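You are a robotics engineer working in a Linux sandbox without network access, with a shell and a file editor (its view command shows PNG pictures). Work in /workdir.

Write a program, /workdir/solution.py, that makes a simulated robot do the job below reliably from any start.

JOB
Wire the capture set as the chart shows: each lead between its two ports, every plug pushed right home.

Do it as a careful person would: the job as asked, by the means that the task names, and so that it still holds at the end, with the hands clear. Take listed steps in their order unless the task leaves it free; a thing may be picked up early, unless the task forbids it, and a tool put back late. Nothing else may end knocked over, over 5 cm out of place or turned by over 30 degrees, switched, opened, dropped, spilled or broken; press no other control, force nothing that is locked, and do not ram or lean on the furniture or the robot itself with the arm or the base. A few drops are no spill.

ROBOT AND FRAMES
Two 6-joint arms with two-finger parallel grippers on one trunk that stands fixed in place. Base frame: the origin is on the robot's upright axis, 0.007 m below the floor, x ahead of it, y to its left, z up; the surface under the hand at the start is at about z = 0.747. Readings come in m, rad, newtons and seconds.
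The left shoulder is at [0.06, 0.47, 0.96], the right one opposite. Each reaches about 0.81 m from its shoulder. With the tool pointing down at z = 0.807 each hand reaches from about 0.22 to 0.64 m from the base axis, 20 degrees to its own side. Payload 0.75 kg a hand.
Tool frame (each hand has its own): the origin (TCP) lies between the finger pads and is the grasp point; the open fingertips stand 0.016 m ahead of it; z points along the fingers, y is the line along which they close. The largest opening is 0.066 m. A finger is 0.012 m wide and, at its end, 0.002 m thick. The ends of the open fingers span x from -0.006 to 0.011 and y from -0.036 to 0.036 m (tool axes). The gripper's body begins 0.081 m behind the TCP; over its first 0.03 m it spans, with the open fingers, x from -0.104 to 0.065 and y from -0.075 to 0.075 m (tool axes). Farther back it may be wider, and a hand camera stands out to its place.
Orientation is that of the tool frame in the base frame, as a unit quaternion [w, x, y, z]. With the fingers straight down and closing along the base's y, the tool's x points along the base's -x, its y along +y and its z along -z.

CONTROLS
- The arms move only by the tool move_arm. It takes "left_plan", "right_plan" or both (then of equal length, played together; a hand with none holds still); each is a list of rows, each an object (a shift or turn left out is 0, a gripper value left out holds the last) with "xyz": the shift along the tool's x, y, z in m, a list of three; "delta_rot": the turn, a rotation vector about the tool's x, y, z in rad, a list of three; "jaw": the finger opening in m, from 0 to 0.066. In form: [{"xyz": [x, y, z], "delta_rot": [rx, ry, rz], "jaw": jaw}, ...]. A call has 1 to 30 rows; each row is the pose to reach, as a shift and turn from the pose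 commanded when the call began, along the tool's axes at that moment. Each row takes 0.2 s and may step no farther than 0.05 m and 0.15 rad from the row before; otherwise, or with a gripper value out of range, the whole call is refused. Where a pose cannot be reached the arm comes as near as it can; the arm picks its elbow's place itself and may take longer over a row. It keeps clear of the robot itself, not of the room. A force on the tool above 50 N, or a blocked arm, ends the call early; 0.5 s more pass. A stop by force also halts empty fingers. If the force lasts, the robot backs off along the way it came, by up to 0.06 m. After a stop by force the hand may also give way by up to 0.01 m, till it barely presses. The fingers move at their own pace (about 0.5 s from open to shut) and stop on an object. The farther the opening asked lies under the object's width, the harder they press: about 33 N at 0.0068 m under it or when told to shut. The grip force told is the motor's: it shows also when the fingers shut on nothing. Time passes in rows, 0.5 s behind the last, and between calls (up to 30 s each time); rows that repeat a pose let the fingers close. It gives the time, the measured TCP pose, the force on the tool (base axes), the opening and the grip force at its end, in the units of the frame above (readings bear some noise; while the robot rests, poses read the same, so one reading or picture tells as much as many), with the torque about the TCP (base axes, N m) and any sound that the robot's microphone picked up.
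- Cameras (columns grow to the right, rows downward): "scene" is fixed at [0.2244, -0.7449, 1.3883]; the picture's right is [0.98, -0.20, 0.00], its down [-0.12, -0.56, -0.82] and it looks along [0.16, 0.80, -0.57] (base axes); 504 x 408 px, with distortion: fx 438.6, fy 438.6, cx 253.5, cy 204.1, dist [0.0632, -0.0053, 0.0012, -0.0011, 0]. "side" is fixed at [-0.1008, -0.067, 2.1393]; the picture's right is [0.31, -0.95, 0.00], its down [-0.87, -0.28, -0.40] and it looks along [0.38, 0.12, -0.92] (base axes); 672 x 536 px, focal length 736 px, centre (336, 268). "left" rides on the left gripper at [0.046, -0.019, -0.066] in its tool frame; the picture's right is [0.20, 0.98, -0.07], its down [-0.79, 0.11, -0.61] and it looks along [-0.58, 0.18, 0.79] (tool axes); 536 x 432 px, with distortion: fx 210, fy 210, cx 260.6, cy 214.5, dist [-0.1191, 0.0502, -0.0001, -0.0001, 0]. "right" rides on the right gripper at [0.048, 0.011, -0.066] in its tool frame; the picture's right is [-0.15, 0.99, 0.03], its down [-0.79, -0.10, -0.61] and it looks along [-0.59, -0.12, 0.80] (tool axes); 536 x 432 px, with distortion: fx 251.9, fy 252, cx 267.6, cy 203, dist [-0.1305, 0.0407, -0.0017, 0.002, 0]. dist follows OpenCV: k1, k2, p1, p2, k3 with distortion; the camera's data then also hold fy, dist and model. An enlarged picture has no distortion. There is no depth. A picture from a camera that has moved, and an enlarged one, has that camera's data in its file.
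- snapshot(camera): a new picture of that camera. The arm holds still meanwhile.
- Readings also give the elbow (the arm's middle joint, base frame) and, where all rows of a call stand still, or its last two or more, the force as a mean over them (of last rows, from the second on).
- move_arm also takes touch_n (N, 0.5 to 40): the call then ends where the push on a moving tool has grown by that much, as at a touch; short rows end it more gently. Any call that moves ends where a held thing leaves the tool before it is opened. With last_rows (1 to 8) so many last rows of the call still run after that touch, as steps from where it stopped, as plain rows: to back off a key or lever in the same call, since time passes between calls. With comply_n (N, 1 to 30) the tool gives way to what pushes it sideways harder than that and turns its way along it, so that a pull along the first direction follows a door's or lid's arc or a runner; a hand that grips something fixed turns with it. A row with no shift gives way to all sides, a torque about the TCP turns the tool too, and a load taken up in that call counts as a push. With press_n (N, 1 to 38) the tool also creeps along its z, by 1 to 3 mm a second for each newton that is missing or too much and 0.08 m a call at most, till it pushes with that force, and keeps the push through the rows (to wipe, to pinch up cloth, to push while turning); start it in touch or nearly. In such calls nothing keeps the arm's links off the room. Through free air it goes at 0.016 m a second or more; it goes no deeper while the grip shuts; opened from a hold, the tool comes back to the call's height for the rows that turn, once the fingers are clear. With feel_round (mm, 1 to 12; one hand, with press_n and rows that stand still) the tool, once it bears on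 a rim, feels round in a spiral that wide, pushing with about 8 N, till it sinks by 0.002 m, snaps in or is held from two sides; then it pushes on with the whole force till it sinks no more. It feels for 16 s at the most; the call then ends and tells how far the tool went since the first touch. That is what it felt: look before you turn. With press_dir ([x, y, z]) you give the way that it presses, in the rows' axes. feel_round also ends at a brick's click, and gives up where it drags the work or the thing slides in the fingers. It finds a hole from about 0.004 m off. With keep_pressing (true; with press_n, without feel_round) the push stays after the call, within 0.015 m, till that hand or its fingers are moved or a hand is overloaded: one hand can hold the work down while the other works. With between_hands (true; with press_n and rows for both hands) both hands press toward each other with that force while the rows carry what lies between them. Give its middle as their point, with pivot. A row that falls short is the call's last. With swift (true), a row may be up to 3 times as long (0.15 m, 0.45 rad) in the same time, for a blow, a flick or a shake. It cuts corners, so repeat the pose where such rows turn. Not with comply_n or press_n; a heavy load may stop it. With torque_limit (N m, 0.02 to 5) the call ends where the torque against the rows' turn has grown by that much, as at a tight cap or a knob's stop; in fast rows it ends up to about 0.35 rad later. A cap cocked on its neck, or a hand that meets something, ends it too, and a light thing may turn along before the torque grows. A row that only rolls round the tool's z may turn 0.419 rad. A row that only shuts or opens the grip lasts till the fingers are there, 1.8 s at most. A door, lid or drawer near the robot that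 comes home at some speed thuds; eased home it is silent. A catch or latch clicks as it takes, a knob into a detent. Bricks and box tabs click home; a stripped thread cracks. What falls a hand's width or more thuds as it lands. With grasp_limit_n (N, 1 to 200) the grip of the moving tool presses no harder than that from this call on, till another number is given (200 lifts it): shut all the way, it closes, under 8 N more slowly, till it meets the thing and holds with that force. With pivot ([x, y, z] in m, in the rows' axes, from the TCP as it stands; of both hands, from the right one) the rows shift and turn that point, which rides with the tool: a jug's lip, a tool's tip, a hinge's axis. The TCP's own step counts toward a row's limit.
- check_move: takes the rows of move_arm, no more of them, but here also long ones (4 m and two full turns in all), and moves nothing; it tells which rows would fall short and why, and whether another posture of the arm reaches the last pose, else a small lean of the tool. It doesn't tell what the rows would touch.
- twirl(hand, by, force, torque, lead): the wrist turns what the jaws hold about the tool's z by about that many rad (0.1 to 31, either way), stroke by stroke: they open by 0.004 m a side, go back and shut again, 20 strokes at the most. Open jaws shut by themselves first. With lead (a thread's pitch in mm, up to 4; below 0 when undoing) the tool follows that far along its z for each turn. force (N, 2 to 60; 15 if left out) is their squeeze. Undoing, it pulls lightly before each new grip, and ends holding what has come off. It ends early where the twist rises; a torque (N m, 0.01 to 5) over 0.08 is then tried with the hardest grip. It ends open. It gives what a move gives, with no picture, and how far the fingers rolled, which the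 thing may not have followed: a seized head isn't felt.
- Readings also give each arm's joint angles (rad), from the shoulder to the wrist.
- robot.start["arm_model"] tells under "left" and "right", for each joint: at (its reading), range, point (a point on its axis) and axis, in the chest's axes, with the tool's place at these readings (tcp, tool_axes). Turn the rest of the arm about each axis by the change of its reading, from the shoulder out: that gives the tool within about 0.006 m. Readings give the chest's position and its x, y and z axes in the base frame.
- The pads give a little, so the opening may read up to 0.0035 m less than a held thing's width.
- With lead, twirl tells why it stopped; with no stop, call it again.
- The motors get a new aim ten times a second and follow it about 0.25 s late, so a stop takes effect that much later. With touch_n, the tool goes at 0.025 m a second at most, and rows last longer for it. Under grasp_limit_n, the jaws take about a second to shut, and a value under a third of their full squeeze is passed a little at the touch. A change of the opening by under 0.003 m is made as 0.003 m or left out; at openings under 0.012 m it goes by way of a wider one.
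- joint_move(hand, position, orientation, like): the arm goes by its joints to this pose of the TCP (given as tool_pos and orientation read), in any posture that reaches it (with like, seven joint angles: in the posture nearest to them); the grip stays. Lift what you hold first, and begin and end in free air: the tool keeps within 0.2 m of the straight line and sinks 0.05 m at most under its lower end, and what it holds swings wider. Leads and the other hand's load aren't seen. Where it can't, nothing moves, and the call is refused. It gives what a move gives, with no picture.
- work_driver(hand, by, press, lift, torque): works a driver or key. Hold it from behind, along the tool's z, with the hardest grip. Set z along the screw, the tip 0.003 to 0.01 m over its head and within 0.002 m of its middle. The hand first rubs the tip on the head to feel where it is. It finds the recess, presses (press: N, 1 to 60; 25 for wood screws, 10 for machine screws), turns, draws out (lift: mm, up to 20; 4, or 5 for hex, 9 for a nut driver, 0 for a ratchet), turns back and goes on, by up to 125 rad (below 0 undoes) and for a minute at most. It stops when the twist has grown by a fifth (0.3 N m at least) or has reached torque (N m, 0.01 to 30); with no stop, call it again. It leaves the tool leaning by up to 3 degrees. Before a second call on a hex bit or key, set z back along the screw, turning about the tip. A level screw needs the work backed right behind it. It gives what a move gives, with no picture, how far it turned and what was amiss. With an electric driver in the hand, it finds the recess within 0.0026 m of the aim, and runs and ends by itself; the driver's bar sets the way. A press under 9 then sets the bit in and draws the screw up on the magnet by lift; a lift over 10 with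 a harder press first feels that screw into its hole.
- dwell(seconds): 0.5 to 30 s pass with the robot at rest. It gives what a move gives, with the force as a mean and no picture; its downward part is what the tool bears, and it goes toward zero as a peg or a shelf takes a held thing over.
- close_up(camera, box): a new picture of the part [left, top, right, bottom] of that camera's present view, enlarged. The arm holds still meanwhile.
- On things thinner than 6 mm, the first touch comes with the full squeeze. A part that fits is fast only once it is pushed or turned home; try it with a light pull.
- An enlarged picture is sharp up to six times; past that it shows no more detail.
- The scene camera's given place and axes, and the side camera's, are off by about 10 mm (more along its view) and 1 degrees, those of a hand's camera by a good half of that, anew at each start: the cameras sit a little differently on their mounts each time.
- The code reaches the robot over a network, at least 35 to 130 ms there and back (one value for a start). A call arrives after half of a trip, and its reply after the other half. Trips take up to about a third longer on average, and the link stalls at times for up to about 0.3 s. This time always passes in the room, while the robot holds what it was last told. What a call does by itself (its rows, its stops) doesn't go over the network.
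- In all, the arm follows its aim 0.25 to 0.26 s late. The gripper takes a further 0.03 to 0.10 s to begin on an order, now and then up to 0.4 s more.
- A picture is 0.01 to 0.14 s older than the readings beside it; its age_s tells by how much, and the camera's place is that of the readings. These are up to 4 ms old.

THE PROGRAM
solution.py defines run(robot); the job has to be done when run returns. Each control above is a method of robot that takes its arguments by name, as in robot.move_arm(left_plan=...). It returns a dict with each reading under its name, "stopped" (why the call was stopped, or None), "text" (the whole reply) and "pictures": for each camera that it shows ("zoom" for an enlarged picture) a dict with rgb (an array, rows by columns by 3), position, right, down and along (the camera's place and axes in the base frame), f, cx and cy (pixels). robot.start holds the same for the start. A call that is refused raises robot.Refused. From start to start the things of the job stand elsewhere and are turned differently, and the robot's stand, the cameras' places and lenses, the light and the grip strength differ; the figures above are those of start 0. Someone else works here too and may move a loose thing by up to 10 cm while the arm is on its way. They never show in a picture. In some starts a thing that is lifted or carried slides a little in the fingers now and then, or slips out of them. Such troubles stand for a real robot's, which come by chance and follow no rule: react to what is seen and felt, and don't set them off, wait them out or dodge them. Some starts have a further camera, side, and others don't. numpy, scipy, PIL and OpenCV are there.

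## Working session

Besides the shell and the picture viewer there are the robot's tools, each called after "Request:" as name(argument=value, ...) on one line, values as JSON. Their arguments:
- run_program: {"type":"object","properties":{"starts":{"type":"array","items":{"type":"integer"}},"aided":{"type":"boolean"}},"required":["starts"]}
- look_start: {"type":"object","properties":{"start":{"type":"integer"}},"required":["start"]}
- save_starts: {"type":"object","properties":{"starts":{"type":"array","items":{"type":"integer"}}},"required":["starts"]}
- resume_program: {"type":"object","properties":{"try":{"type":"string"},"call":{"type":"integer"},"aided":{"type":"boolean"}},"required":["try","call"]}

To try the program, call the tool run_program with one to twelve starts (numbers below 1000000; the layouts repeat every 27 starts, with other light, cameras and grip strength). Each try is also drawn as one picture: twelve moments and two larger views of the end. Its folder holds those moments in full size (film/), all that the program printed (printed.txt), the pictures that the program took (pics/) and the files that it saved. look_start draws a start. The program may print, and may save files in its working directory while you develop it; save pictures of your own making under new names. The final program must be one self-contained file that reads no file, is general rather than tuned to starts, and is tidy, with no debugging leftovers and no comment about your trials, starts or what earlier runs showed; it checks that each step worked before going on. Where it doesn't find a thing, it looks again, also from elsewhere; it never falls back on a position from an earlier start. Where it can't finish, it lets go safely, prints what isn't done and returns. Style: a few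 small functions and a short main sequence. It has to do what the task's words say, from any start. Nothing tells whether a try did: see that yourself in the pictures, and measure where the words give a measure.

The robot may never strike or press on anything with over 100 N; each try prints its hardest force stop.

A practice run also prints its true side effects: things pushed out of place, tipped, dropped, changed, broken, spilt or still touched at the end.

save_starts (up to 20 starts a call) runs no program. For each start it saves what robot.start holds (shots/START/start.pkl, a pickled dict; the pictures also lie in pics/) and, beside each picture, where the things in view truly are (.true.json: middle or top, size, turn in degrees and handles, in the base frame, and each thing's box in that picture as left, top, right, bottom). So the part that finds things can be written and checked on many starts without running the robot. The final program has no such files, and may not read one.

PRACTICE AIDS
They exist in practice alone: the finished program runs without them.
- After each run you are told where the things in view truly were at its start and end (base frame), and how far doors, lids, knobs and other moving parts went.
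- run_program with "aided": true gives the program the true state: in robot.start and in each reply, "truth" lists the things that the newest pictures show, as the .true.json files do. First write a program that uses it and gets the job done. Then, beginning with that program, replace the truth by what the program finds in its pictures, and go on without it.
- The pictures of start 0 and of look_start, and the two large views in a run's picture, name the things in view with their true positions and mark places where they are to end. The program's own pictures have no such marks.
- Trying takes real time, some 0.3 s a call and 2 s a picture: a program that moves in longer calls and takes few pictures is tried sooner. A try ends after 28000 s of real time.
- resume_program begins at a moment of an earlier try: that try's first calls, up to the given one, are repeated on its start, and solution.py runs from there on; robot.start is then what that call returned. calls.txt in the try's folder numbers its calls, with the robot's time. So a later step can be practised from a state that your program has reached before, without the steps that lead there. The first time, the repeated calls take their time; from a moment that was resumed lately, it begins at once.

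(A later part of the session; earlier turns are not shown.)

```bash
cd /workdir && ls dev dev/parts runs && wc -l dev/parts/* && cat dev/parts/00_head* dev/parts/10_geom* dev/parts/20_arm*
```

```text
dev:
__pycache__
an1.py
an10.py
an11.py
an12.py
an13.py
an14.py
an15.py
an2.py
an3.py
an4.py
an5.py
an6.py
an7.py
an8.py
an9.py
build.py
cal.py
cal2.py
core.py
core_v1.py
ed.py
exp1.py
exp2.py
exp3.py
exp4.py
exp5.py
last.py
lg.py
lib0.py
maps.py
mont.py
none.py
parts
parts_v1
parts_v2
pv.py
rec.py
replay.py
sfm.py
tr.py
v1.py
v2.py
v3.py

dev/parts:
00_head.py
10_geom.py
20_arm.py
30_row.py
35_calib.py
40_plug.py
45_plan.py
50_job.py

runs:
003_start0
004_start0
004_start26
004_start8
005_start0
006_start0
008_start0
009_start1
009_start12
009_start13
009_start17
009_start2
009_start6
010_start0
010_start1
010_start12
010_start13
010_start17
010_start2
011_start0
012_start0
012_start12
012_start2
013_start0
013_start12
013_start2
014_start12
015_start12
016_start12
   15 dev/parts/00_head.py
  128 dev/parts/10_geom.py
  243 dev/parts/20_arm.py
  144 dev/parts/30_row.py
   60 dev/parts/35_calib.py
  146 dev/parts/40_plug.py
  119 dev/parts/45_plan.py
  172 dev/parts/50_job.py
 1027 total
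"""Wire the capture set: each lead between its two ports, every plug pushed home."""

import itertools
from collections import namedtuple

import cv2
import numpy as np
from scipy import ndimage
from scipy.spatial.transform import Rotation


class Trouble(Exception):
    """A step did not work."""


# ---------------------------------------------------------------- geometry

UP = np.array([0.0, 0.0, 1.0])
inv = np.linalg.inv
norm = np.linalg.norm


def unit(v):
    return v / (norm(v, axis=-1, keepdims=True) + 1e-12)


def frame(shift=(0, 0, 0), turn=(0, 0, 0)):
    """The 4 x 4 pose with this origin and this rotation vector."""
    pose = np.eye(4)
    pose[:3, :3] = cv2.Rodrigues(np.asarray(turn, float))[0]
    pose[:3, 3] = shift
    return pose


def turn_of(pose):
    return Rotation.from_matrix(pose[:3, :3]).as_rotvec()


def heading(pose):
    return np.arctan2(pose[1, 0], pose[0, 0])


def moved(pose, shift):
    return frame(shift) @ pose


def place(pose, points):
    return (np.reshape(points, (-1, 3)) @ pose[:3, :3].T + pose[:3, 3]).reshape(np.shape(points))


def leaning(tilt):
    """The tool in a level frame: fingers down, their tips swung ahead by tilt degrees."""
    return frame(turn=(0, np.pi - np.radians(tilt), 0))


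def tool_at(point, tilt=0, yaw=0, roll=0):
    return frame(point, UP * np.radians(yaw)) @ frame(turn=(np.radians(roll), 0, 0)) @ leaning(tilt)


def pieces(start, end, count):
    """A line cut into segments, as an array count x 2 x coordinates."""
    stops = np.linspace(start, end, count + 1)
    return np.stack([stops[:-1], stops[1:]], 1)


def grid(*axes):
    return np.stack(np.meshgrid(*axes, indexing="ij"), -1)


def search(score, reach, step):
    """The best of the values within reach, by ever finer grids, and its score."""
    tries = grid(*[np.arange(-round(r / s), round(r / s) + 1) * s for r, s in zip(reach, step)])
    for finer in (2, 4, 8, 16):
        tries = tries.reshape(-1, len(step))
        scores = score(tries)
        best = tries[scores.argmax()]
        tries = best + grid(*[np.arange(-2, 3) * s / finer if r else [0] for r, s in zip(reach, step)])
    return best, scores.max()


def solve(residuals, spread, start=None, rounds=4):
    """Robust Gauss-Newton: residuals come in sigmas, spread is the prior sigma of each unknown."""
    spread = np.asarray(spread, float)
    x = np.zeros(len(spread)) if start is None else start / spread
    for k in range(rounds):
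        r = residuals(x * spread)
        slopes = np.array([residuals((x + d) * spread) - r for d in np.eye(len(x)) * 1e-4]).T * 1e4
        step = np.zeros(len(x))
        for tolerance in (300, 20, 6, 2, 2) if k == 0 else (2, 2):
            weighed = slopes.T / (1 + ((r + slopes @ step) / tolerance) ** 2)
            step = -np.linalg.solve(weighed @ slopes + np.eye(len(x)), weighed @ r + x)
        x = x + step
    return x * spread


# ---------------------------------------------------------------- pictures

def lookup(image, pixels, outside=np.nan):
    """The image's values at pixel places, for an array of places of any shape."""
    flat = pixels.reshape(-1, 2).astype(np.float32)
    padded = np.resize(flat, (len(flat) // 1024 + 1, 1024, 2))
    values = cv2.remap(image, padded, None, cv2.INTER_LINEAR, borderValue=(outside,) * 4)
    return values.reshape(-1, *image.shape[2:])[:len(flat)].reshape(pixels.shape[:-1] + image.shape[2:])


def blur(image, sigma):
    return cv2.GaussianBlur(image, (0, 0), sigma)


def camera_pose(picture):
    axes = np.array([picture["right"], picture["down"], picture["along"]]).T
    return frame(picture["position"], turn_of(axes))


class View:
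    """An undistorted picture with the pose of its camera; what it doesn't show is NaN."""

    def __init__(self, rgb, pose, focal, centre):
        self.rgb, self.told, self.focal, self.centre = np.float32(rgb), pose, focal, np.array(centre)
        self.grey = self.rgb.mean(2)

    @property
    def pose(self):
        return self.told

    def pixels(self, points, pose=None):
        local = place(inv(self.pose if pose is None else pose), points)
        return local[..., :2] / np.maximum(local[..., 2:], 1e-4) * self.focal + self.centre

    def around(self, point, radius):
        """The part round this point, seen head-on at four pixels to the millimetre."""
        local, half = place(inv(self.pose), point), round(radius * 4000)
        pose = self.pose @ frame(turn=unit(np.cross(UP, local)) * np.arccos(unit(local)[2]))
        rays = grid(np.arange(-half, half), np.arange(-half, half), [4000 * norm(local)])[:, :, 0].swapaxes(0, 1)
        return View(lookup(self.rgb, self.pixels(place(pose, rays))), pose, 4000 * norm(local), (half, half))


def edge_steps(image, ends, gap):
    """The change of the image across segments (pixel ends): its value on their left less that on their right."""
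    middle, normal = ends.mean(-2), unit(ends[..., 1, :] - ends[..., 0, :])[..., ::-1] * [gap, -gap]
    return np.nan_to_num(lookup(image, middle + normal) - lookup(image, middle - normal))


# ---------------------------------------------------------------- arms

JOINTS = [0, 1, 3, 4, 5, 6]                                     # the model's third joint is a blank
STIFFNESS = np.array([200, 200, 200, 40, 200, 40.0])            # N m / rad
FRICTION_LAG = np.array([[-3, -30, -9, -12, -7, -2], [3, 9, 10, 0, 5, 9]]) / 1000   # rad, turning down / up
OPEN = 0.066
WHOLE = (0, 0, 536, 432)
TIP_CORNERS = np.array([[-0.0021, 0, 0.016], [0.0075, 0, 0.016]])


class Chain:
    """Kinematics of one arm, kept to the postures with the wrist bent downwards."""

    def __init__(self, start, name):
        model, chest = start["arm_model"][name], np.array(start["chest position"])
        self.rest = np.array(model["at"])[JOINTS]
        self.points = np.array(model["point"])[JOINTS] + chest
        self.axes = unit(np.array(model["axis"])[JOINTS])
        self.tool = frame(model["tcp"] + chest, turn_of(np.array(model["tool_axes"]).T))
        self.ends = np.array(model["range"])[JOINTS] + [0.004, -0.004]
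        self.limits = self.ends + [0.04, -0.04]
        self.limits[2, 0], self.limits[3], self.limits[4, 0] = 0.12, (-1.8, 1.8), 0.2

    def forward(self, q):
        """The tool's pose and the Jacobian at these joint angles."""
        pose, axes, points = np.eye(4), [], []
        for axis, point, angle in zip(self.axes, self.points, q - self.rest):
            axes.append(pose[:3, :3] @ axis)
            points.append(place(pose, point))
            joint = frame(turn=axis * angle)
            joint[:3, 3] = point - joint[:3, :3] @ point
            pose = pose @ joint
        pose = pose @ self.tool
        return pose, np.hstack([np.cross(axes, pose[:3, 3] - points), axes]).T

    def pose(self, q):
        return self.forward(q)[0]

    def angles(self, goal, q, limited=True):
        """The joint angles near q for this pose, or None if it is out of reach."""
        if limited and place(goal, (0, 0, -0.2))[0] < 0.19:
            return None                                         # the wrist would meet the robot's body
        for _ in range(40):
            pose, jacobian = self.forward(q)
            miss = np.r_[goal[:3, 3] - pose[:3, 3], turn_of(goal[:3, :3] @ pose[:3, :3].T)]
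            if np.abs(miss).max() < 1e-5:
                return q
            step = np.linalg.solve(jacobian.T @ jacobian + 1e-5 * np.eye(6), jacobian.T @ miss)
            q = q + step * min(1, 0.3 / np.abs(step).max())
            if limited:
                q = np.clip(q, *self.limits.T)
        return None if limited else q


def between(start, goal, step, turn_step):
    """Evenly spaced poses on the straight way, the goal included."""
    shift, turn = goal[:3, 3] - start[:3, 3], turn_of(inv(start) @ goal)
    count = int(max(norm(shift) / step, norm(turn) / turn_step)) + 1
    return [moved(start @ frame(turn=turn * t), shift * t) for t in np.arange(1, count + 1) / count]


def finger_outline(jaw, length):
    """Corners of one finger as the hand's camera sees it: down its front edge, along its tip, up its back."""
    front, back = TIP_CORNERS + [[0, jaw / 2, 0], [0, jaw / 2 + 0.0025, 0]]
    return np.array([front + np.array([-0.35, 0.094, -1]) * length, front, back - [0, 0.0025, 0],
                     back, back + np.array([0.208, 0.42, -1]) * length])


class HandView(View):
    """A picture by a hand's camera, whose pose follows the calibration."""

    def __init__(self, picture, arm):
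        super().__init__(picture["rgb"], camera_pose(picture), picture["f"], (picture["cx"], picture["cy"]))
        self.arm, self.jaw = arm, arm.width
        self.read = arm.chain.angles(self.told @ inv(arm.told_mount), arm.read, False)

    @property
    def pose(self):
        return self.arm.chain.pose(self.read + self.arm.offsets) @ self.arm.mount

    def blank_fingers(self):
        covered = np.zeros(self.grey.shape, np.uint8)
        corners = finger_outline(self.jaw - 0.002, 0.045) + [0, 0, 0.001]
        corners = np.r_[corners, corners[[-1, 0]] + [0, 0.06, 0], corners[:1] + [-0.06, 0, -0.05]]
        for side in (1, -1):
            cv2.fillPoly(covered, [self.pixels(corners * [1, side, 1], self.arm.mount).astype(np.int32)], 1)
        self.rgb[covered > 0] = self.grey[covered > 0] = np.nan


class Arm:
    """One arm with its camera. Poses are true ones: the readings, corrected by the calibration."""

    def __init__(self, robot, name):
        self.robot, self.name = robot, name
        self.side = 1 if name == "left" else -1
        self.chain = Chain(robot.start, name)
        self.offsets = np.zeros(6)                              # true joint angles less the read ones
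        self.lag = FRICTION_LAG.copy()
        self.take(robot.start)
        self.command, self.in_step, self.snaps = self.read, False, 0
        self.told_mount = inv(self.pose) @ camera_pose(robot.start["pictures"][name])
        self.mount, self.tips_seen = self.told_mount, None
        self.lens = robot.start["pictures"][name]

    def take(self, reply):
        w, *xyz = reply[self.name + "_orientation"]
        pose = frame(reply[self.name + "_tool_pos"], Rotation.from_quat([*xyz, w]).as_rotvec())
        self.read = self.chain.angles(pose, np.array(reply[self.name + "_joint angles"])[JOINTS], False)
        self.force = np.array(reply[self.name + "_force"])
        self.width = reply[self.name + "_width"]

    @property
    def q(self):
        return self.read + self.offsets

    @property
    def pose(self):
        return self.chain.pose(self.q)

    def solve(self, goal):
        q = self.chain.angles(goal, self.chain.rest)
        inside = q is not None and self.chain.limits[5, 0] < q[5] - self.offsets[5] < self.chain.limits[5, 1]
        return q if inside else None

    def reaches(self, goal):
        return self.solve(goal) is not None

    def send(self, commands, jaw=None):
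        """Play these commanded joint angles, a row each."""
        commands, poses = np.clip(commands, *self.chain.ends.T), [self.chain.pose(self.command)]
        for q in commands:
            poses += between(poses[-1], self.chain.pose(q), 0.045, 0.14)
        for first in range(1, len(poses), 30):
            steps = [inv(poses[first - 1]) @ pose for pose in poses[first:first + 30]]
            rows = [{"xyz": step[:3, 3].tolist(), "delta_rot": turn_of(step).tolist()} for step in steps]
            if jaw is not None:
                rows[0]["jaw"] = float(jaw)
            reply = self.robot.move_arm(**{self.name + "_plan": rows})
            self.take(reply)
            self.snaps += "snap" in reply["text"]
            if reply["stopped"] or "out of reach" in reply["text"]:
                self.command, self.in_step = self.read, False
                raise Trouble(f"the {self.name} arm {reply['stopped'] or 'fell short'}")
        self.command = commands[-1]

    def follow(self, path, jaw=None, push=(0, 0, 0)):
        """Run through true joint angles to a gentle stop, leading each joint by its friction and by the last push."""
        path = [self.q, *path]
        path[-1:] = [path[-1] + (path[-2] - path[-1]) * rest for rest in (0.45, 0.15, 0.04, 0, 0)]
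        way, commands, turned_at = np.zeros(6), [], self.q
        for k, (before, q) in enumerate(zip(path, path[1:]), 2 - len(path)):
            now = np.where(np.abs(q - before) > 2e-5, np.sign(q - before), way)
            turned_at, way = np.where(now == way, turned_at, before), now
            lead = self.lag.mean(0) + way * (self.lag[1] - self.lag[0]) / 2
            strain = self.chain.forward(q)[1][:3].T @ push / STIFFNESS * np.interp(k, [-5, -1], [0, 1])
            commands.append(q - self.offsets + lead + strain)
        self.send(commands, jaw)
        surprise = self.command - self.read - lead
        for j in np.flatnonzero((np.abs(path[-1] - turned_at) > 0.015) & (np.abs(surprise) < 0.025)):
            if not np.any(push):
                self.lag[int(way[j] > 0), j] += 0.4 * surprise[j]

    def line(self, goal, step):
        path = [self.q]
        for pose in between(self.pose, goal, step, 0.1):
            path.append(self.chain.angles(pose, path[-1], False))
        return path[1:]

    def move(self, goal, step=0.01, **how):
        """A short straight move."""
        path = self.line(goal, step)
        if np.abs(np.diff([self.q, *path], axis=0)).max() > 0.6 or norm(self.chain.pose(path[-1]) - goal) > 0.003:
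            raise Trouble(f"the {self.name} arm can't go that way")
        self.follow(path, **how)

    def swing(self, goal, jaw=None, step=0.035):
        """A long move: the fingers go straight, the wrist goes by its joints and so stays off its dead point."""
        end = self.solve(goal)
        if end is None:
            raise Trouble(f"the {self.name} arm can't reach there")
        poses = between(self.pose, goal, step, 3 * step)
        path = np.linspace(self.q, end, len(poses) + 1)[1:]
        for q, wanted in zip(path, poses):
            for _ in range(3):
                pose, jacobian = self.chain.forward(q)
                slopes = jacobian[:3, :3]
                q[:3] += np.linalg.solve(slopes.T @ slopes + 1e-3 * np.eye(3), slopes.T @ (wanted - pose)[:3, 3])
        self.follow(path, jaw)

    def press(self, way, force):
        """Push this way from where the tool stands, yielding to all sides."""
        jacobian = self.chain.forward(self.q)[1]
        step = self.chain.angles(moved(self.pose, way * 0.0015), self.q, False) - self.q
        lead = self.lag.mean(0) + np.tanh(step / 0.0005) * (self.lag[1] - self.lag[0]) / 2
        self.send([self.read + step + lead + jacobian[:3].T @ way * force / STIFFNESS] * 2)

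    def relax(self):
        self.send(np.linspace(self.command, self.read + self.lag.mean(0), 5)[1:])

    def grip(self, jaw):
        self.send([self.command] * 5, jaw)

    def get_in_step(self):
        """Rows count from the commanded pose, which a stop blurs: name it anew."""
        pose = self.chain.pose(self.command)
        x, y, z, w = Rotation.from_matrix(pose[:3, :3]).as_quat()
        self.take(self.robot.joint_move(hand=self.name, position=pose[:3, 3].tolist(), orientation=[w, x, y, z],
                                        like=np.insert(self.command, 2, 0).tolist()))
        self.in_step = True

    def look(self, box=WHOLE):
        reply = self.robot.close_up(camera=self.name, box=[int(edge) for edge in box])
        view = HandView(reply["pictures"]["zoom"], self)
        self.read = view.read
        if self.tips_seen is not None:
            view.blank_fingers()
        return view

    def find_fingers(self, view):
        """Learn from the open fingers' outline how the camera sits on the hand."""
        corners = finger_outline(view.jaw, 0.03)
        edges = np.r_[pieces(*corners[:2], 10), pieces(*corners[1:3], 5), pieces(*corners[3:], 10)]
        edges = np.r_[edges, edges[:, ::-1] * [1, -1, 1]]
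        image = blur(view.grey, 2) / (np.median(view.grey) + 8)
        shift, fit = search(lambda shifts: np.tanh(3 * edge_steps(
            image, view.pixels(edges + shifts[:, None, None], self.told_mount), 2)).mean(1), [0.024] * 3, [0.0012] * 3)
        log('fingers', shift * 1000, round(fit, 2))
        if fit > 0.35:
            self.mount = moved(self.told_mount, -shift)
            self.tips_seen = place(inv(self.mount), TIP_CORNERS.mean(0))

    def look_at(self, point, radius):
        """An enlarged picture of what lies within this radius of the point."""
        lens, local = self.lens, place(inv(self.pose @ self.mount), point)
        matrix = np.array([[lens["f"], 0, lens["cx"]], [0, lens["f"], lens["cy"]], [0, 0, 1]])
        dist = np.array(lens.get("dist", np.zeros(5)), float)
        middle = cv2.projectPoints(local[None], np.zeros(3), np.zeros(3), matrix, dist)[0].ravel()
        size = np.array(WHOLE[2:])
        half = size * np.clip(lens["f"] * radius / max(local[2], 0.01) / size[1], 1 / 12, 1 / 2)
        middle = np.clip(middle, half, size - half)
        return self.look([*(middle - half), *(middle + half)])
```

```bash
cd /workdir && cat dev/parts/30_row* dev/parts/35_calib*
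```

```text
# ---------------------------------------------------------------- the row of boxes

Port = namedtuple("Port", "kind along on_dark")                 # along: m to the left of TRACK, to within some percent
PORTS = {
    "CHARGE": Port("C", 0.391, False), "LOW": Port("A", 0.271, True), "MAIN": Port("barrel", 0.201, True),
    "POWER": Port("barrel", 0.104, True), "DISK": Port("A", 0.052, True), "TRACK": Port("A", 0.0, True),
    "LINK": Port("net", -0.052, True), "WEB": Port("net", -0.141, False), "DATA": Port("net", -0.197, False),
    "SYNC": Port("C", -0.314, True)}
HOLES = {"A": (0.0136, 0.006), "C": (0.0098, 0.004), "net": (0.0136, 0.0098), "barrel": (0.007, 0.007)}
PLATE = (0.026, 0.02)
PORT_HEIGHT = 0.032

# A plug's frame has its origin in the middle of the body, x towards the nose and z up.
Shape = namedtuple("Shape", "length width height rounding nose")
SHAPES = {"A": Shape(0.027, 0.017, 0.0097, 0.0018, 0.008), "C": Shape(0.0238, 0.013, 0.009, 0.0018, 0.0065),
          "net": Shape(0.025, 0.015, 0.013, 0.0018, 0.0115), "barrel": Shape(0.027, 0.0114, 0.0114, 0.0057, 0.009)}


def on_face(cell, across, up):
    """A grid on a box's face, so many cells to either side, in a frame whose x leads into the box."""
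    return grid([0], np.arange(-across, across + 1), np.arange(-up, up + 1))[0] * cell


def port_likeness(view, pose, port, cell, reach, soften):
    """Points of the face within reach (across, up) of the pose, and how much each looks like this port's middle."""
    half, more = (np.array([0.017, 0.0125]) / cell).astype(int), (np.array(reach) / cell).astype(int)
    offset = np.abs(on_face(cell, *half)[..., 1:])
    shade = np.float32((offset < np.array(PLATE) / 2).all(-1) | (not port.on_dark))
    shade[norm(offset / HOLES[port.kind], 2 if port.kind == "barrel" else np.inf, axis=-1) < 0.5] = -0.2
    seen = lookup(view.grey, view.pixels(place(pose, on_face(cell, *(half + more)))))
    scores = cv2.matchTemplate(blur(np.nan_to_num(seen), 0.8), blur(shade, 0.8 + soften / cell), cv2.TM_CCOEFF_NORMED)
    hidden = ndimage.maximum_filter(np.isnan(seen), (half * 1.7).astype(int))[half[0]:-half[0], half[1]:-half[1]]
    return place(pose, on_face(cell, *more)), scores * ~hidden


def find_row(view):
    """The pose of the row of ports that fits this view best, or None."""
    marks = {}
    for port in {port._replace(along=0) for port in PORTS.values()}:
        marks[port] = np.zeros(view.grey.shape, np.float32)
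        for distance in 0.14 * 1.2 ** np.arange(7):
            pose = frame((view.pose[0, 3] + distance, view.pose[1, 3], 0.77))
            points, scores = port_likeness(view, pose, port, 0.001, (0.35, 0.08), 0.0008)
            u, v = view.pixels(points[scores > 0.7]).astype(int).T
            np.maximum.at(marks[port], (v, u), scores[scores > 0.7] - 0.65)
    rolls_yaws = grid(np.arange(-0.15, 0.151, 0.015), [0], np.arange(-0.4, 0.41, 0.02)).reshape(-1, 3)
    ways = Rotation.from_rotvec(rolls_yaws).apply([0, 1, 0])
    near = {port: blur(ndimage.maximum_filter(mark, 11), 3) for port, mark in marks.items()}
    best, row = 0.6, None
    for anchor in PORTS.values():
        mark = marks[anchor._replace(along=0)]
        for v, u in np.argwhere((mark > 0.15) & (mark == ndimage.maximum_filter(mark, 15))):
            ray = np.r_[([u, v] - view.centre) / view.focal, 1]
            origins = place(view.pose, np.outer(0.12 * 1.012 ** np.arange(130), ray))[:, None] - ways * anchor.along
            i, j = np.nonzero((np.abs(origins - [0.53, 0.02, 0.77]) < [0.15, 0.2, 0.08]).all(-1))
            votes = sum(lookup(near[port._replace(along=0)], view.pixels(origins[i, j] + ways[j] * port.along), 0)
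                        for port in PORTS.values())
            if len(votes) and votes.max() > best:
                k = votes.argmax()
                best, row = votes[k], frame(origins[i[k], j[k]], rolls_yaws[j[k]])
    return row


def spot_port(view, pose, port, reach):
    """The pixel of a port's middle, sought within reach of this pose; None if it doesn't show."""
    eye = place(inv(pose), view.pose[:3, 3])
    grain = norm(eye) ** 2 / abs(eye[0]) / view.focal
    if grain > 0.003:
        return None
    points, scores = port_likeness(view, pose, port, 0.0004, (reach, reach), 0.5 * grain)
    i, j = np.unravel_index(scores.argmax(), scores.shape)
    around = np.s_[max(i - 2, 0):i + 3, max(j - 2, 0):j + 3]
    if scores[i, j] < 0.8 or np.count_nonzero(scores[around]) < 25:
        return None
    weights = np.exp((scores[around] - scores[i, j]) / np.ptp(scores[around]) * 8)
    return view.pixels(np.average(points[around].reshape(-1, 3), 0, weights.ravel()))


class Bench:
    """The ports' places and the arms' calibration, fitted together to all sightings of ports."""

    def __init__(self, arms):
        self.arms, self.sightings = arms, []
        joints, camera = [0.02, 0.007, 0.007, 0.05, 0.025, 0.05], [0.007] * 3 + [0.01] * 3
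        self.spread = np.r_[joints, camera, joints, camera,
                            0.1, 0.1, 0.05, 0.2, 0.03,                      # the row's place, turn and length
                            np.tile([0.0005, 0.001, 0.0005], len(PORTS)),
                            0.04]                                           # the size of all things with USB-C
        self.state = np.zeros(len(self.spread))
        self.row, self.spots = self.layout(self.state)

    @staticmethod
    def layout(state):
        row = frame(state[24:27] + [0.54, 0.02, 0.77], UP * state[27])
        along = np.outer([port.along for port in PORTS.values()], [0, 1 + state[28], 0])
        grown = np.outer([port.kind == "C" for port in PORTS.values()], [-0.04, 0, PORT_HEIGHT]) * state[-1]
        return row, place(row, along + grown + state[29:-1].reshape(-1, 3))

    @property
    def table(self):
        return self.row[2, 3] - PORT_HEIGHT

    def port(self, name):
        """A port's frame: its origin in the mouth, its x the way in."""
        return frame(self.spots[list(PORTS).index(name)], turn_of(self.row))

    def shape(self, name):
        """The shape of the plug that fits this port."""
        kind = PORTS[name].kind
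        return Shape(*np.multiply(SHAPES[kind], 1 + self.state[-1] * (kind == "C")))

    def seat(self, name):
        """The pose of a plug that is home in this port."""
        return self.port(name) @ frame((-self.shape(name).length / 2, 0, 0))

    def misses(self, state):
        spots, out = self.layout(state)[1], []
        for arm, own in zip(self.arms, state[:24].reshape(2, 12)):
            mount = arm.told_mount @ frame(own[6:9], own[9:])
            if arm.tips_seen is not None:
                out.append((place(mount, arm.tips_seen) - TIP_CORNERS.mean(0)) / 0.0002)
            for view, which, pixels in self.sightings:
                if view.arm is arm:
                    camera = arm.chain.pose(view.read + own[:6]) @ mount
                    sigma = 0.3 + 0.0003 * view.focal / norm(spots[which] - view.pose[:3, 3], axis=1, keepdims=True)
                    out.append(((view.pixels(spots[which], camera) - pixels) / sigma).ravel())
        return np.concatenate(out)

    def learn(self, view, reach=0.012, row=None):
        """Take in the ports that this view shows; gives their names."""
        found = {}
        for name, port in PORTS.items():
            pixel = spot_port(view, self.port(name) if row is None else row @ frame((0, port.along, 0)), port, reach)
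            if pixel is not None:
                found[name] = pixel
        if found:
            self.sightings.append((view, [list(PORTS).index(name) for name in found], np.array(list(found.values()))))
            self.state = solve(self.misses, self.spread, self.state, 1 if row is None else 4)
            self.row, self.spots = self.layout(self.state)
            for arm, own in zip(self.arms, self.state[:24].reshape(2, 12)):
                arm.offsets, arm.mount = own[:6], arm.told_mount @ frame(own[6:9], own[9:])
        return list(found)


def overlook(arm, bench):
    """Where a hand is out of the way and has its half of the table in view."""
    y = 0.06 + 0.24 * arm.side
    return tool_at((np.interp(y, *bench.spots[::-1, 1::-1].T) - 0.205, y, 1.15), 5)


def retire(arm, bench):
    arm.swing(overlook(arm, bench), OPEN)
    if not arm.in_step:
        arm.get_in_step()


def first_reachable(arm, poses):
    return next((pose for pose in poses if arm.reaches(pose)), None)


def tilts_near(tilt):
    return sorted(range(-10, 45, 5), key=lambda other: abs(other - tilt))


def get_bearings(arm, bench):
    """Find the fingers and the row of ports with this arm's camera, from further places if need be."""
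    places = [(0.33, 0.04 + y * arm.side) for y in (0.17, 0.11, 0.23, 0.28, 0.14)]
    for x, y in places:
        arm.swing(tool_at((x + 0.02, y, 0.87)), OPEN)
        arm.find_fingers(arm.look_at(place(arm.pose, (0, 0, 0.01)), 0.045))
        if arm.tips_seen is not None:
            break
    else:
        raise Trouble(f"the {arm.name} camera doesn't show the fingers")
    good = 0
    for (x, y), (z, tilt) in zip(places, itertools.cycle([(0.92, 35), (0.88, 20)])):
        arm.swing(first_reachable(arm, (tool_at((x, y, z), t) for t in tilts_near(tilt))))
        view = arm.look()
        row = find_row(view)
        good += row is not None and len(bench.learn(view, 0.015, row)) >= 3
        if good == 2:
            return
    raise Trouble(f"the {arm.name} camera doesn't show the ports")


def calibrate(arm, bench):
    """Look at the ports on this arm's side from all round, and from where a plug will go in."""
    get_bearings(arm, bench)
    names = [name for name in PORTS if bench.port(name)[1, 3] * arm.side > -0.03][::-arm.side]
    slants = itertools.cycle([(35, 25, 12), (0, -25, 12), (35, -25, -12), (0, 25, -12)])
    far = [(name, (-0.1, 0, 0.065), *slant) for name, slant in zip(names, slants)]
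    near = [(name, (-0.035, 0, 0.014), 20, 0, 0) for name in names[::-1]]
    aside = [(names[-1], (-0.035, y, 0.02), 20, 0, 0) for y in (-0.065, 0.065)]
    for name, offset, tilt, yaw, roll in far + aside + near:
        facing = bench.port(name) @ frame(turn=UP * np.radians(yaw))
        pose = first_reachable(arm, (facing @ tool_at(offset, t, 0, roll) for t in tilts_near(tilt)))
        if pose is not None:
            arm.swing(moved(pose, (-0.015, 0, 0.015)))
            arm.swing(pose)
            view = arm.look() if yaw else arm.look_at(bench.port(name)[:3, 3], 0.035)
            bench.learn(view, 0.02 if yaw else 0.008)
    arm.swing(moved(arm.pose, (-0.02, 0, 0.06)))
```

```bash
cd /workdir && cat dev/parts/40_plug* dev/parts/45_plan*
```

```text
# ---------------------------------------------------------------- finding plugs

CHART = {"white": ("CHARGE", "LOW"), "black": ("MAIN", "POWER"), "orange": ("TRACK", "SYNC"), "blue": ("LINK", "DATA")}
COLOUR = {name: colour for colour, names in CHART.items() for name in names}
Plug = namedtuple("Plug", "colour shape pose fit")
CELL = 0.001


def silhouette(shape, eyes):
    """Segments round a plug's body and boot as they show from each of these places in its frame."""
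    half, strokes = np.array(shape[:3]) / 2, []
    for axis, count, radius in ((0, 12, shape.rounding), (1, 6, 0.0018), (2, 1, 0.0018)):
        end = np.eye(3)[axis] * half * (0.8 if axis == 0 else 1.1 - 1.4 * shape.rounding / shape.height)
        inner = (half - radius) * (end == 0)
        strokes.append(pieces([*-end, *inner, radius], [*end, *inner, radius], count))
    strokes.append(pieces([-half[0] - 0.004, 0, 0, 0, 0, 0, 0.0032], [-half[0] - 0.016, 0, 0, 0, 0, 0, 0.002], 7))
    strokes = np.concatenate(strokes + [stroke[:, ::-1] for stroke in strokes])
    spine, inner, radius = strokes[..., :3], strokes[..., 3:6], strokes[..., 6:]
    outward = unit(np.cross(eyes[:, None] - spine[:, 0], spine[:, 1] - spine[:, 0]))[:, :, None]
    return spine + np.sign(outward) * inner + radius * outward


def unlike(rgb, colour):
    """A picture that is dark where things have this colour, by about 1 against the table."""
    red, green, blue = np.moveaxis(np.log(rgb + 8), -1, 0)
    return {"orange": (green + blue) / 2 - red, "blue": red - blue,
            "black": 1.3 * np.maximum(red, blue), "white": -2 * np.minimum(red, blue)}[colour]


def fit_plug(views, plug, reach):
    """The plug where its outline fits the views best, within reach (shifts, then turns, in its frame) of its pose."""
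    views = [view.around(plug.pose[:3, 3], 0.035 + max(reach[:3])) for view in views]
    images = [unlike(blur(view.rgb, 2), plug.colour) for view in views]

    def score(tries):
        turns, which = np.unique(tries[:, 3:], axis=0, return_inverse=True)
        axes, total = Rotation.from_rotvec(turns).as_matrix(), 0
        for view, image in zip(views, images):
            camera = inv(plug.pose) @ view.pose
            segments = np.einsum("nij,nskj->nski", axes, silhouette(plug.shape, camera[:3, 3] @ axes))
            ends = view.pixels(segments[which.ravel()] + tries[:, None, None, :3], camera)
            total += np.tanh(3 * edge_steps(image, ends, 4)).mean(1)
        return total / len(views)

    best, fit = search(score, reach, [0.0012] * 3 + [0.1] * 3)
    return plug._replace(pose=plug.pose @ frame(best[:3], best[3:]), fit=fit)


def closed(mask, size):
    return cv2.morphologyEx(np.float32(mask), cv2.MORPH_CLOSE, cv2.getStructuringElement(cv2.MORPH_ELLIPSE, (size, size)))


def colour_masks(rgb):
    """Where a map of the table shows each lead's colour."""
    masks = {}
    for colour, depth in {"white": 0.28, "black": 0.65, "orange": 0.4, "blue": 0.4}.items():
        image = unlike(blur(rgb, 0.7), colour)
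        image = np.uint8(np.clip(np.nan_to_num(image - np.nanmedian(image)) * 40 + 128, 0, 255))
        masks[colour] = (image + 40 * depth < cv2.medianBlur(image, 41)) & np.isfinite(rgb[..., 0])
    return masks


def without_specks(mask):
    """Only the long runs of a mask, which shadows and glints are not."""
    labels = ndimage.label(cv2.dilate(mask, np.ones((7, 7))))[0]
    long = [0] + [np.hypot(*labels[box].shape) > 65 for box in ndimage.find_objects(labels)]
    return mask * np.float32(long)[labels]


def apart(one, other):
    return norm((one - other)[:3, 3])


class Survey:
    """What lies on the table in front of the boxes: the loose plugs, and a map of each lead."""

    def __init__(self, bench, empty):
        self.bench, self.empty, self.found = bench, empty, []
        self.origin = bench.row @ frame((-0.25, -0.395, 0.004 - PORT_HEIGHT))
        self.points = place(self.origin, grid(np.arange(244), np.arange(975), [0])[:, :, 0] * CELL)
        self.leads = {colour: np.zeros(self.points.shape[:2], np.float32) for colour in CHART}
        self.nearest = np.full(self.points.shape[:2], np.inf)

    def add(self, view):
        """Seek plugs in this view, and draw the leads anew where it is the closest so far."""
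        pixels = view.pixels(self.points)
        rgb = lookup(view.rgb, pixels)
        for seat in [self.bench.seat(name) for name in COLOUR if name not in self.empty]:
            rgb[norm(pixels - view.pixels(seat[:3, 3]), axis=2) < 0.017 * view.focal / apart(seat, view.pose)] = np.nan
        distance = norm(self.points - view.pose[:3, 3], axis=2)
        closer = (distance < self.nearest) & np.isfinite(blur(rgb[..., 0], 1))
        self.nearest[closer] = distance[closer]
        for colour, mask in colour_masks(rgb).items():
            self.leads[colour] = without_specks(np.where(closer, mask, self.leads[colour]))
            bulk = blur(closed(mask, 11), 5)
            for point in self.points[(bulk > 0.5) & (bulk == ndimage.maximum_filter(bulk, 25))][::-1][:8]:
                for shape in {self.bench.shape(name) for name in CHART[colour] if name in self.empty}:
                    guess = Plug(colour, shape, frame(point + UP * (shape.height / 2 - 0.004)), 0)
                    self.found.append(fit_plug([view], guess, (0.008, 0.008, 0, 0, 0, np.pi)))

    def match(self):
        """For the empty ports, the plugs that belong in them; of two alike, the left one goes left."""
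        def merit(plugs):
            seen = [plug for plug in plugs if plug]
            if len(seen) < 2:
                return sum(plug.fit for plug in seen)
            left, right = seen
            return (left.fit + right.fit + 0.01 * (left.pose - right.pose)[1, 3]) * (apart(left.pose, right.pose) > 0.016)

        pairs = {}
        for colour, names in CHART.items():
            names = [name for name in names if name in self.empty]
            likely = [plug for plug in self.found if plug.colour == colour and plug.fit > 0.5]
            choices = [[None] + [plug for plug in likely if plug.shape == self.bench.shape(name)] for name in names]
            pairs.update(zip(names, max(itertools.product(*choices), key=merit)))
        return {name: plug for name, plug in pairs.items() if plug}

    def clutter(self, points, colour):
        """How far leads of other colours cover these points."""
        others = sum(lead for other, lead in self.leads.items() if other != colour)
        return lookup(others, place(inv(self.origin), points)[..., 1::-1] / CELL, 0)

    def lies_under(self, colour, other):
        """Whether the other lead crosses over this one, as a gap in it shows."""
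        pieces_of = ndimage.label(self.leads[colour], np.ones((3, 3)))[0]
        bridged = ndimage.maximum_filter(pieces_of, 15) > ndimage.minimum_filter(np.where(pieces_of, pieces_of, 9999), 15)
        return (bridged * self.leads[other]).sum() > 15


def look_over(bench, empty):
    """Survey the table from above, and from further places while a plug is missing."""
    survey = Survey(bench, empty)
    for shift, tilt in (((0, 0, 0), 0), ((-0.02, 0.05, -0.08), -8), ((0, -0.05, -0.12), 10)):
        for arm in bench.arms:
            if tilt:
                arm.swing(moved(overlook(arm, bench), shift) @ frame(turn=(0, -np.radians(tilt), 0)))
            x, y, _ = arm.pose[:3, 3]
            for side in (-0.15, 0.15):
                survey.add(arm.look_at((x + 0.08, y + side, bench.table), 0.17))
            if tilt:
                retire(arm, bench)
        if len(survey.match()) == len(empty):
            break
    return survey


# ---------------------------------------------------------------- choosing a move

Move = namedtuple("Move", "arm plug port hold direct")          # direct: straight to the port, not to a handier spot
LIFT = 0.05


def hold_for(shape, tilt, along=0.0, rise=0.0):
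    """The tool in a plug's frame: the fingertips beside the body, this much above its underside."""
    tips = place(leaning(tilt), TIP_CORNERS)
    return moved(leaning(tilt), (along - tips[:, 0].mean(), 0, rise - shape.height / 2 - tips[:, 2].min()))


def jaw_for(shape):
    return shape.width + 0.013


def clears_boxes(bench, tool):
    """Whether the half-open hand keeps off the boxes and the chart behind them."""
    fingers = [finger_outline(0.032, length) for length in (0.03, 0.06, 0.09)]
    body = [(0.065, 0.045, -0.05), (0.065, 0.075, -0.081), (-0.104, 0.075, -0.081), (-0.104, 0.075, -0.12)]
    points = np.vstack([*fingers, body])
    x, _, z = place(inv(bench.row) @ tool, np.r_[points, points * [1, -1, 1]]).T
    return np.all(x < np.where(z < 0.05, -0.003, 0.055 + 0.35 * z))


def lifted(bench, tool):
    """The pose above this one, and back from the boxes, that a carry starts or ends in."""
    near = max(0, place(inv(bench.row), tool[:3, 3])[0] + 0.06)
    return moved(tool, UP * LIFT - bench.row[:3, 0] * near)


def can_pick(arm, bench, tool):
    return clears_boxes(bench, tool) and arm.reaches(tool) and arm.reaches(lifted(bench, tool))


def can_plug(arm, bench, port, hold):
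    seat = bench.seat(port)
    return (clears_boxes(bench, seat @ hold)
            and all(arm.reaches(seat @ frame(shift) @ hold) for shift in ((0.005, 0, 0), (-0.03, 0, 0), (-0.05, 0, 0.02))))


def direct_move(bench, plug, port, along=0.0):
    """A way to take the plug straight to its port, or None."""
    middle = (plug.pose + bench.port(port))[1, 3]
    for tilt, arm in itertools.product(tilts_near(20), sorted(bench.arms, key=lambda arm: -arm.side * middle)):
        hold = hold_for(plug.shape, tilt, along)
        if can_plug(arm, bench, port, hold) and can_pick(arm, bench, plug.pose @ hold):
            return Move(arm, plug, port, hold, True)
    return None


def free_spot(survey, move, hold):
    """A clear place where the held plug can be laid so that it can go to its port from there, or None."""
    bench, (arm, plug, port) = survey.bench, move[:3]
    z = bench.table + plug.shape.height / 2 - bench.port(port)[2, 3]
    shifts = grid(np.arange(-0.16, -0.045, 0.01), np.arange(-0.36, 0.361, 0.01), [z]).reshape(-1, 3)
    shifts = shifts[np.abs(shifts[:, 1] + PORTS[port].along - 0.06) < 0.38]
    patch = grid(np.arange(-0.04, 0.028, 0.002), np.arange(-0.022, 0.023, 0.002), [0]).reshape(-1, 3)
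    crowd = survey.clutter(place(bench.port(port), shifts[:, None] + patch), plug.colour).mean(1)
    for shift in shifts[np.argsort(norm(shifts - [-0.08, 0, z], axis=1) + 0.5 * np.sqrt(crowd))]:
        spot = bench.port(port) @ frame(shift)
        settled = [plug._replace(pose=spot @ frame((0, 0.012 * side, 0), UP * 0.2 * side)) for side in (1, -1)]
        if (spot[1, 3] * arm.side > -0.05 and can_pick(arm, bench, spot @ hold)
                and all(direct_move(bench, there, port) for there in settled)):
            return spot
    return None


def staged_move(survey, plug, port, along, rise):
    """A way to lay the plug where it is handier, or None."""
    for tilt, arm in itertools.product(sorted(range(-40, 45, 5), key=lambda tilt: abs(tilt - 20)), survey.bench.arms):
        move = Move(arm, plug, port, hold_for(plug.shape, tilt, along, rise), False)
        if can_pick(arm, survey.bench, plug.pose @ move.hold) and free_spot(survey, move, move.hold) is not None:
            return move
    return None


def crowding(survey, plug, along):
    """How much of the fingers' place beside the plug other leads take up."""
    half = jaw_for(plug.shape) / 2 + 0.003
    patch = grid(along + np.arange(-0.007, 0.0071, 0.001), np.arange(-half, half, 0.001), [0])
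    return survey.clutter(place(plug.pose, patch), plug.colour).mean()


def roomiest(survey, plug, first, last):
    """Where along the plug the fingers have most room, and the crowding there."""
    along = min(np.arange(first, last + 1e-6, 0.001), key=lambda x: crowding(survey, plug, x) + 3 * abs(x))
    return along, crowding(survey, plug, along)


def awkwardness(survey, pairs, port):
    """How much speaks against filling this port now."""
    plug = pairs[port]
    cost = min(1, 10 * roomiest(survey, plug, -0.004, 0.002)[1]) + 0.1 * abs(heading(plug.pose))
    for name, other in pairs.items():
        x, y, _ = place(inv(survey.bench.port(port)), other.pose[:3, 3])
        if other.colour != plug.colour:
            cost += 1.0 * np.exp(-(y / (0.02 - 0.1 * x)) ** 2) * (1 + 3 * x)       # the lead would come down on that plug
            cost += 0.4 * survey.lies_under(plug.colour, other.colour)              # it would drag that plug along
        elif name != port:
            cost += 0.5                                                             # a lead that is begun comes first
            cost += 1.2 * (y * np.sign(PORTS[name].along - PORTS[port].along) < 0.02)   # the lead's ends would cross
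    return cost


def choose_move(survey, tries):
    pairs = survey.match()
    for port in sorted(pairs, key=lambda port: awkwardness(survey, pairs, port) + 0.3 * max(tries[port] - 2, 0)):
        plug = pairs[port]
        along, crowd = roomiest(survey, plug, -0.004, 0.002)
        if crowd > 0.03 and tries[port] % 2 == 0:
            move = staged_move(survey, plug, port, roomiest(survey, plug, -0.009, 0.009)[0], 0.0045)
        else:
            move = direct_move(survey.bench, plug, port, along) or staged_move(survey, plug, port, along, 0)
        if move:
            return move
    return None
```

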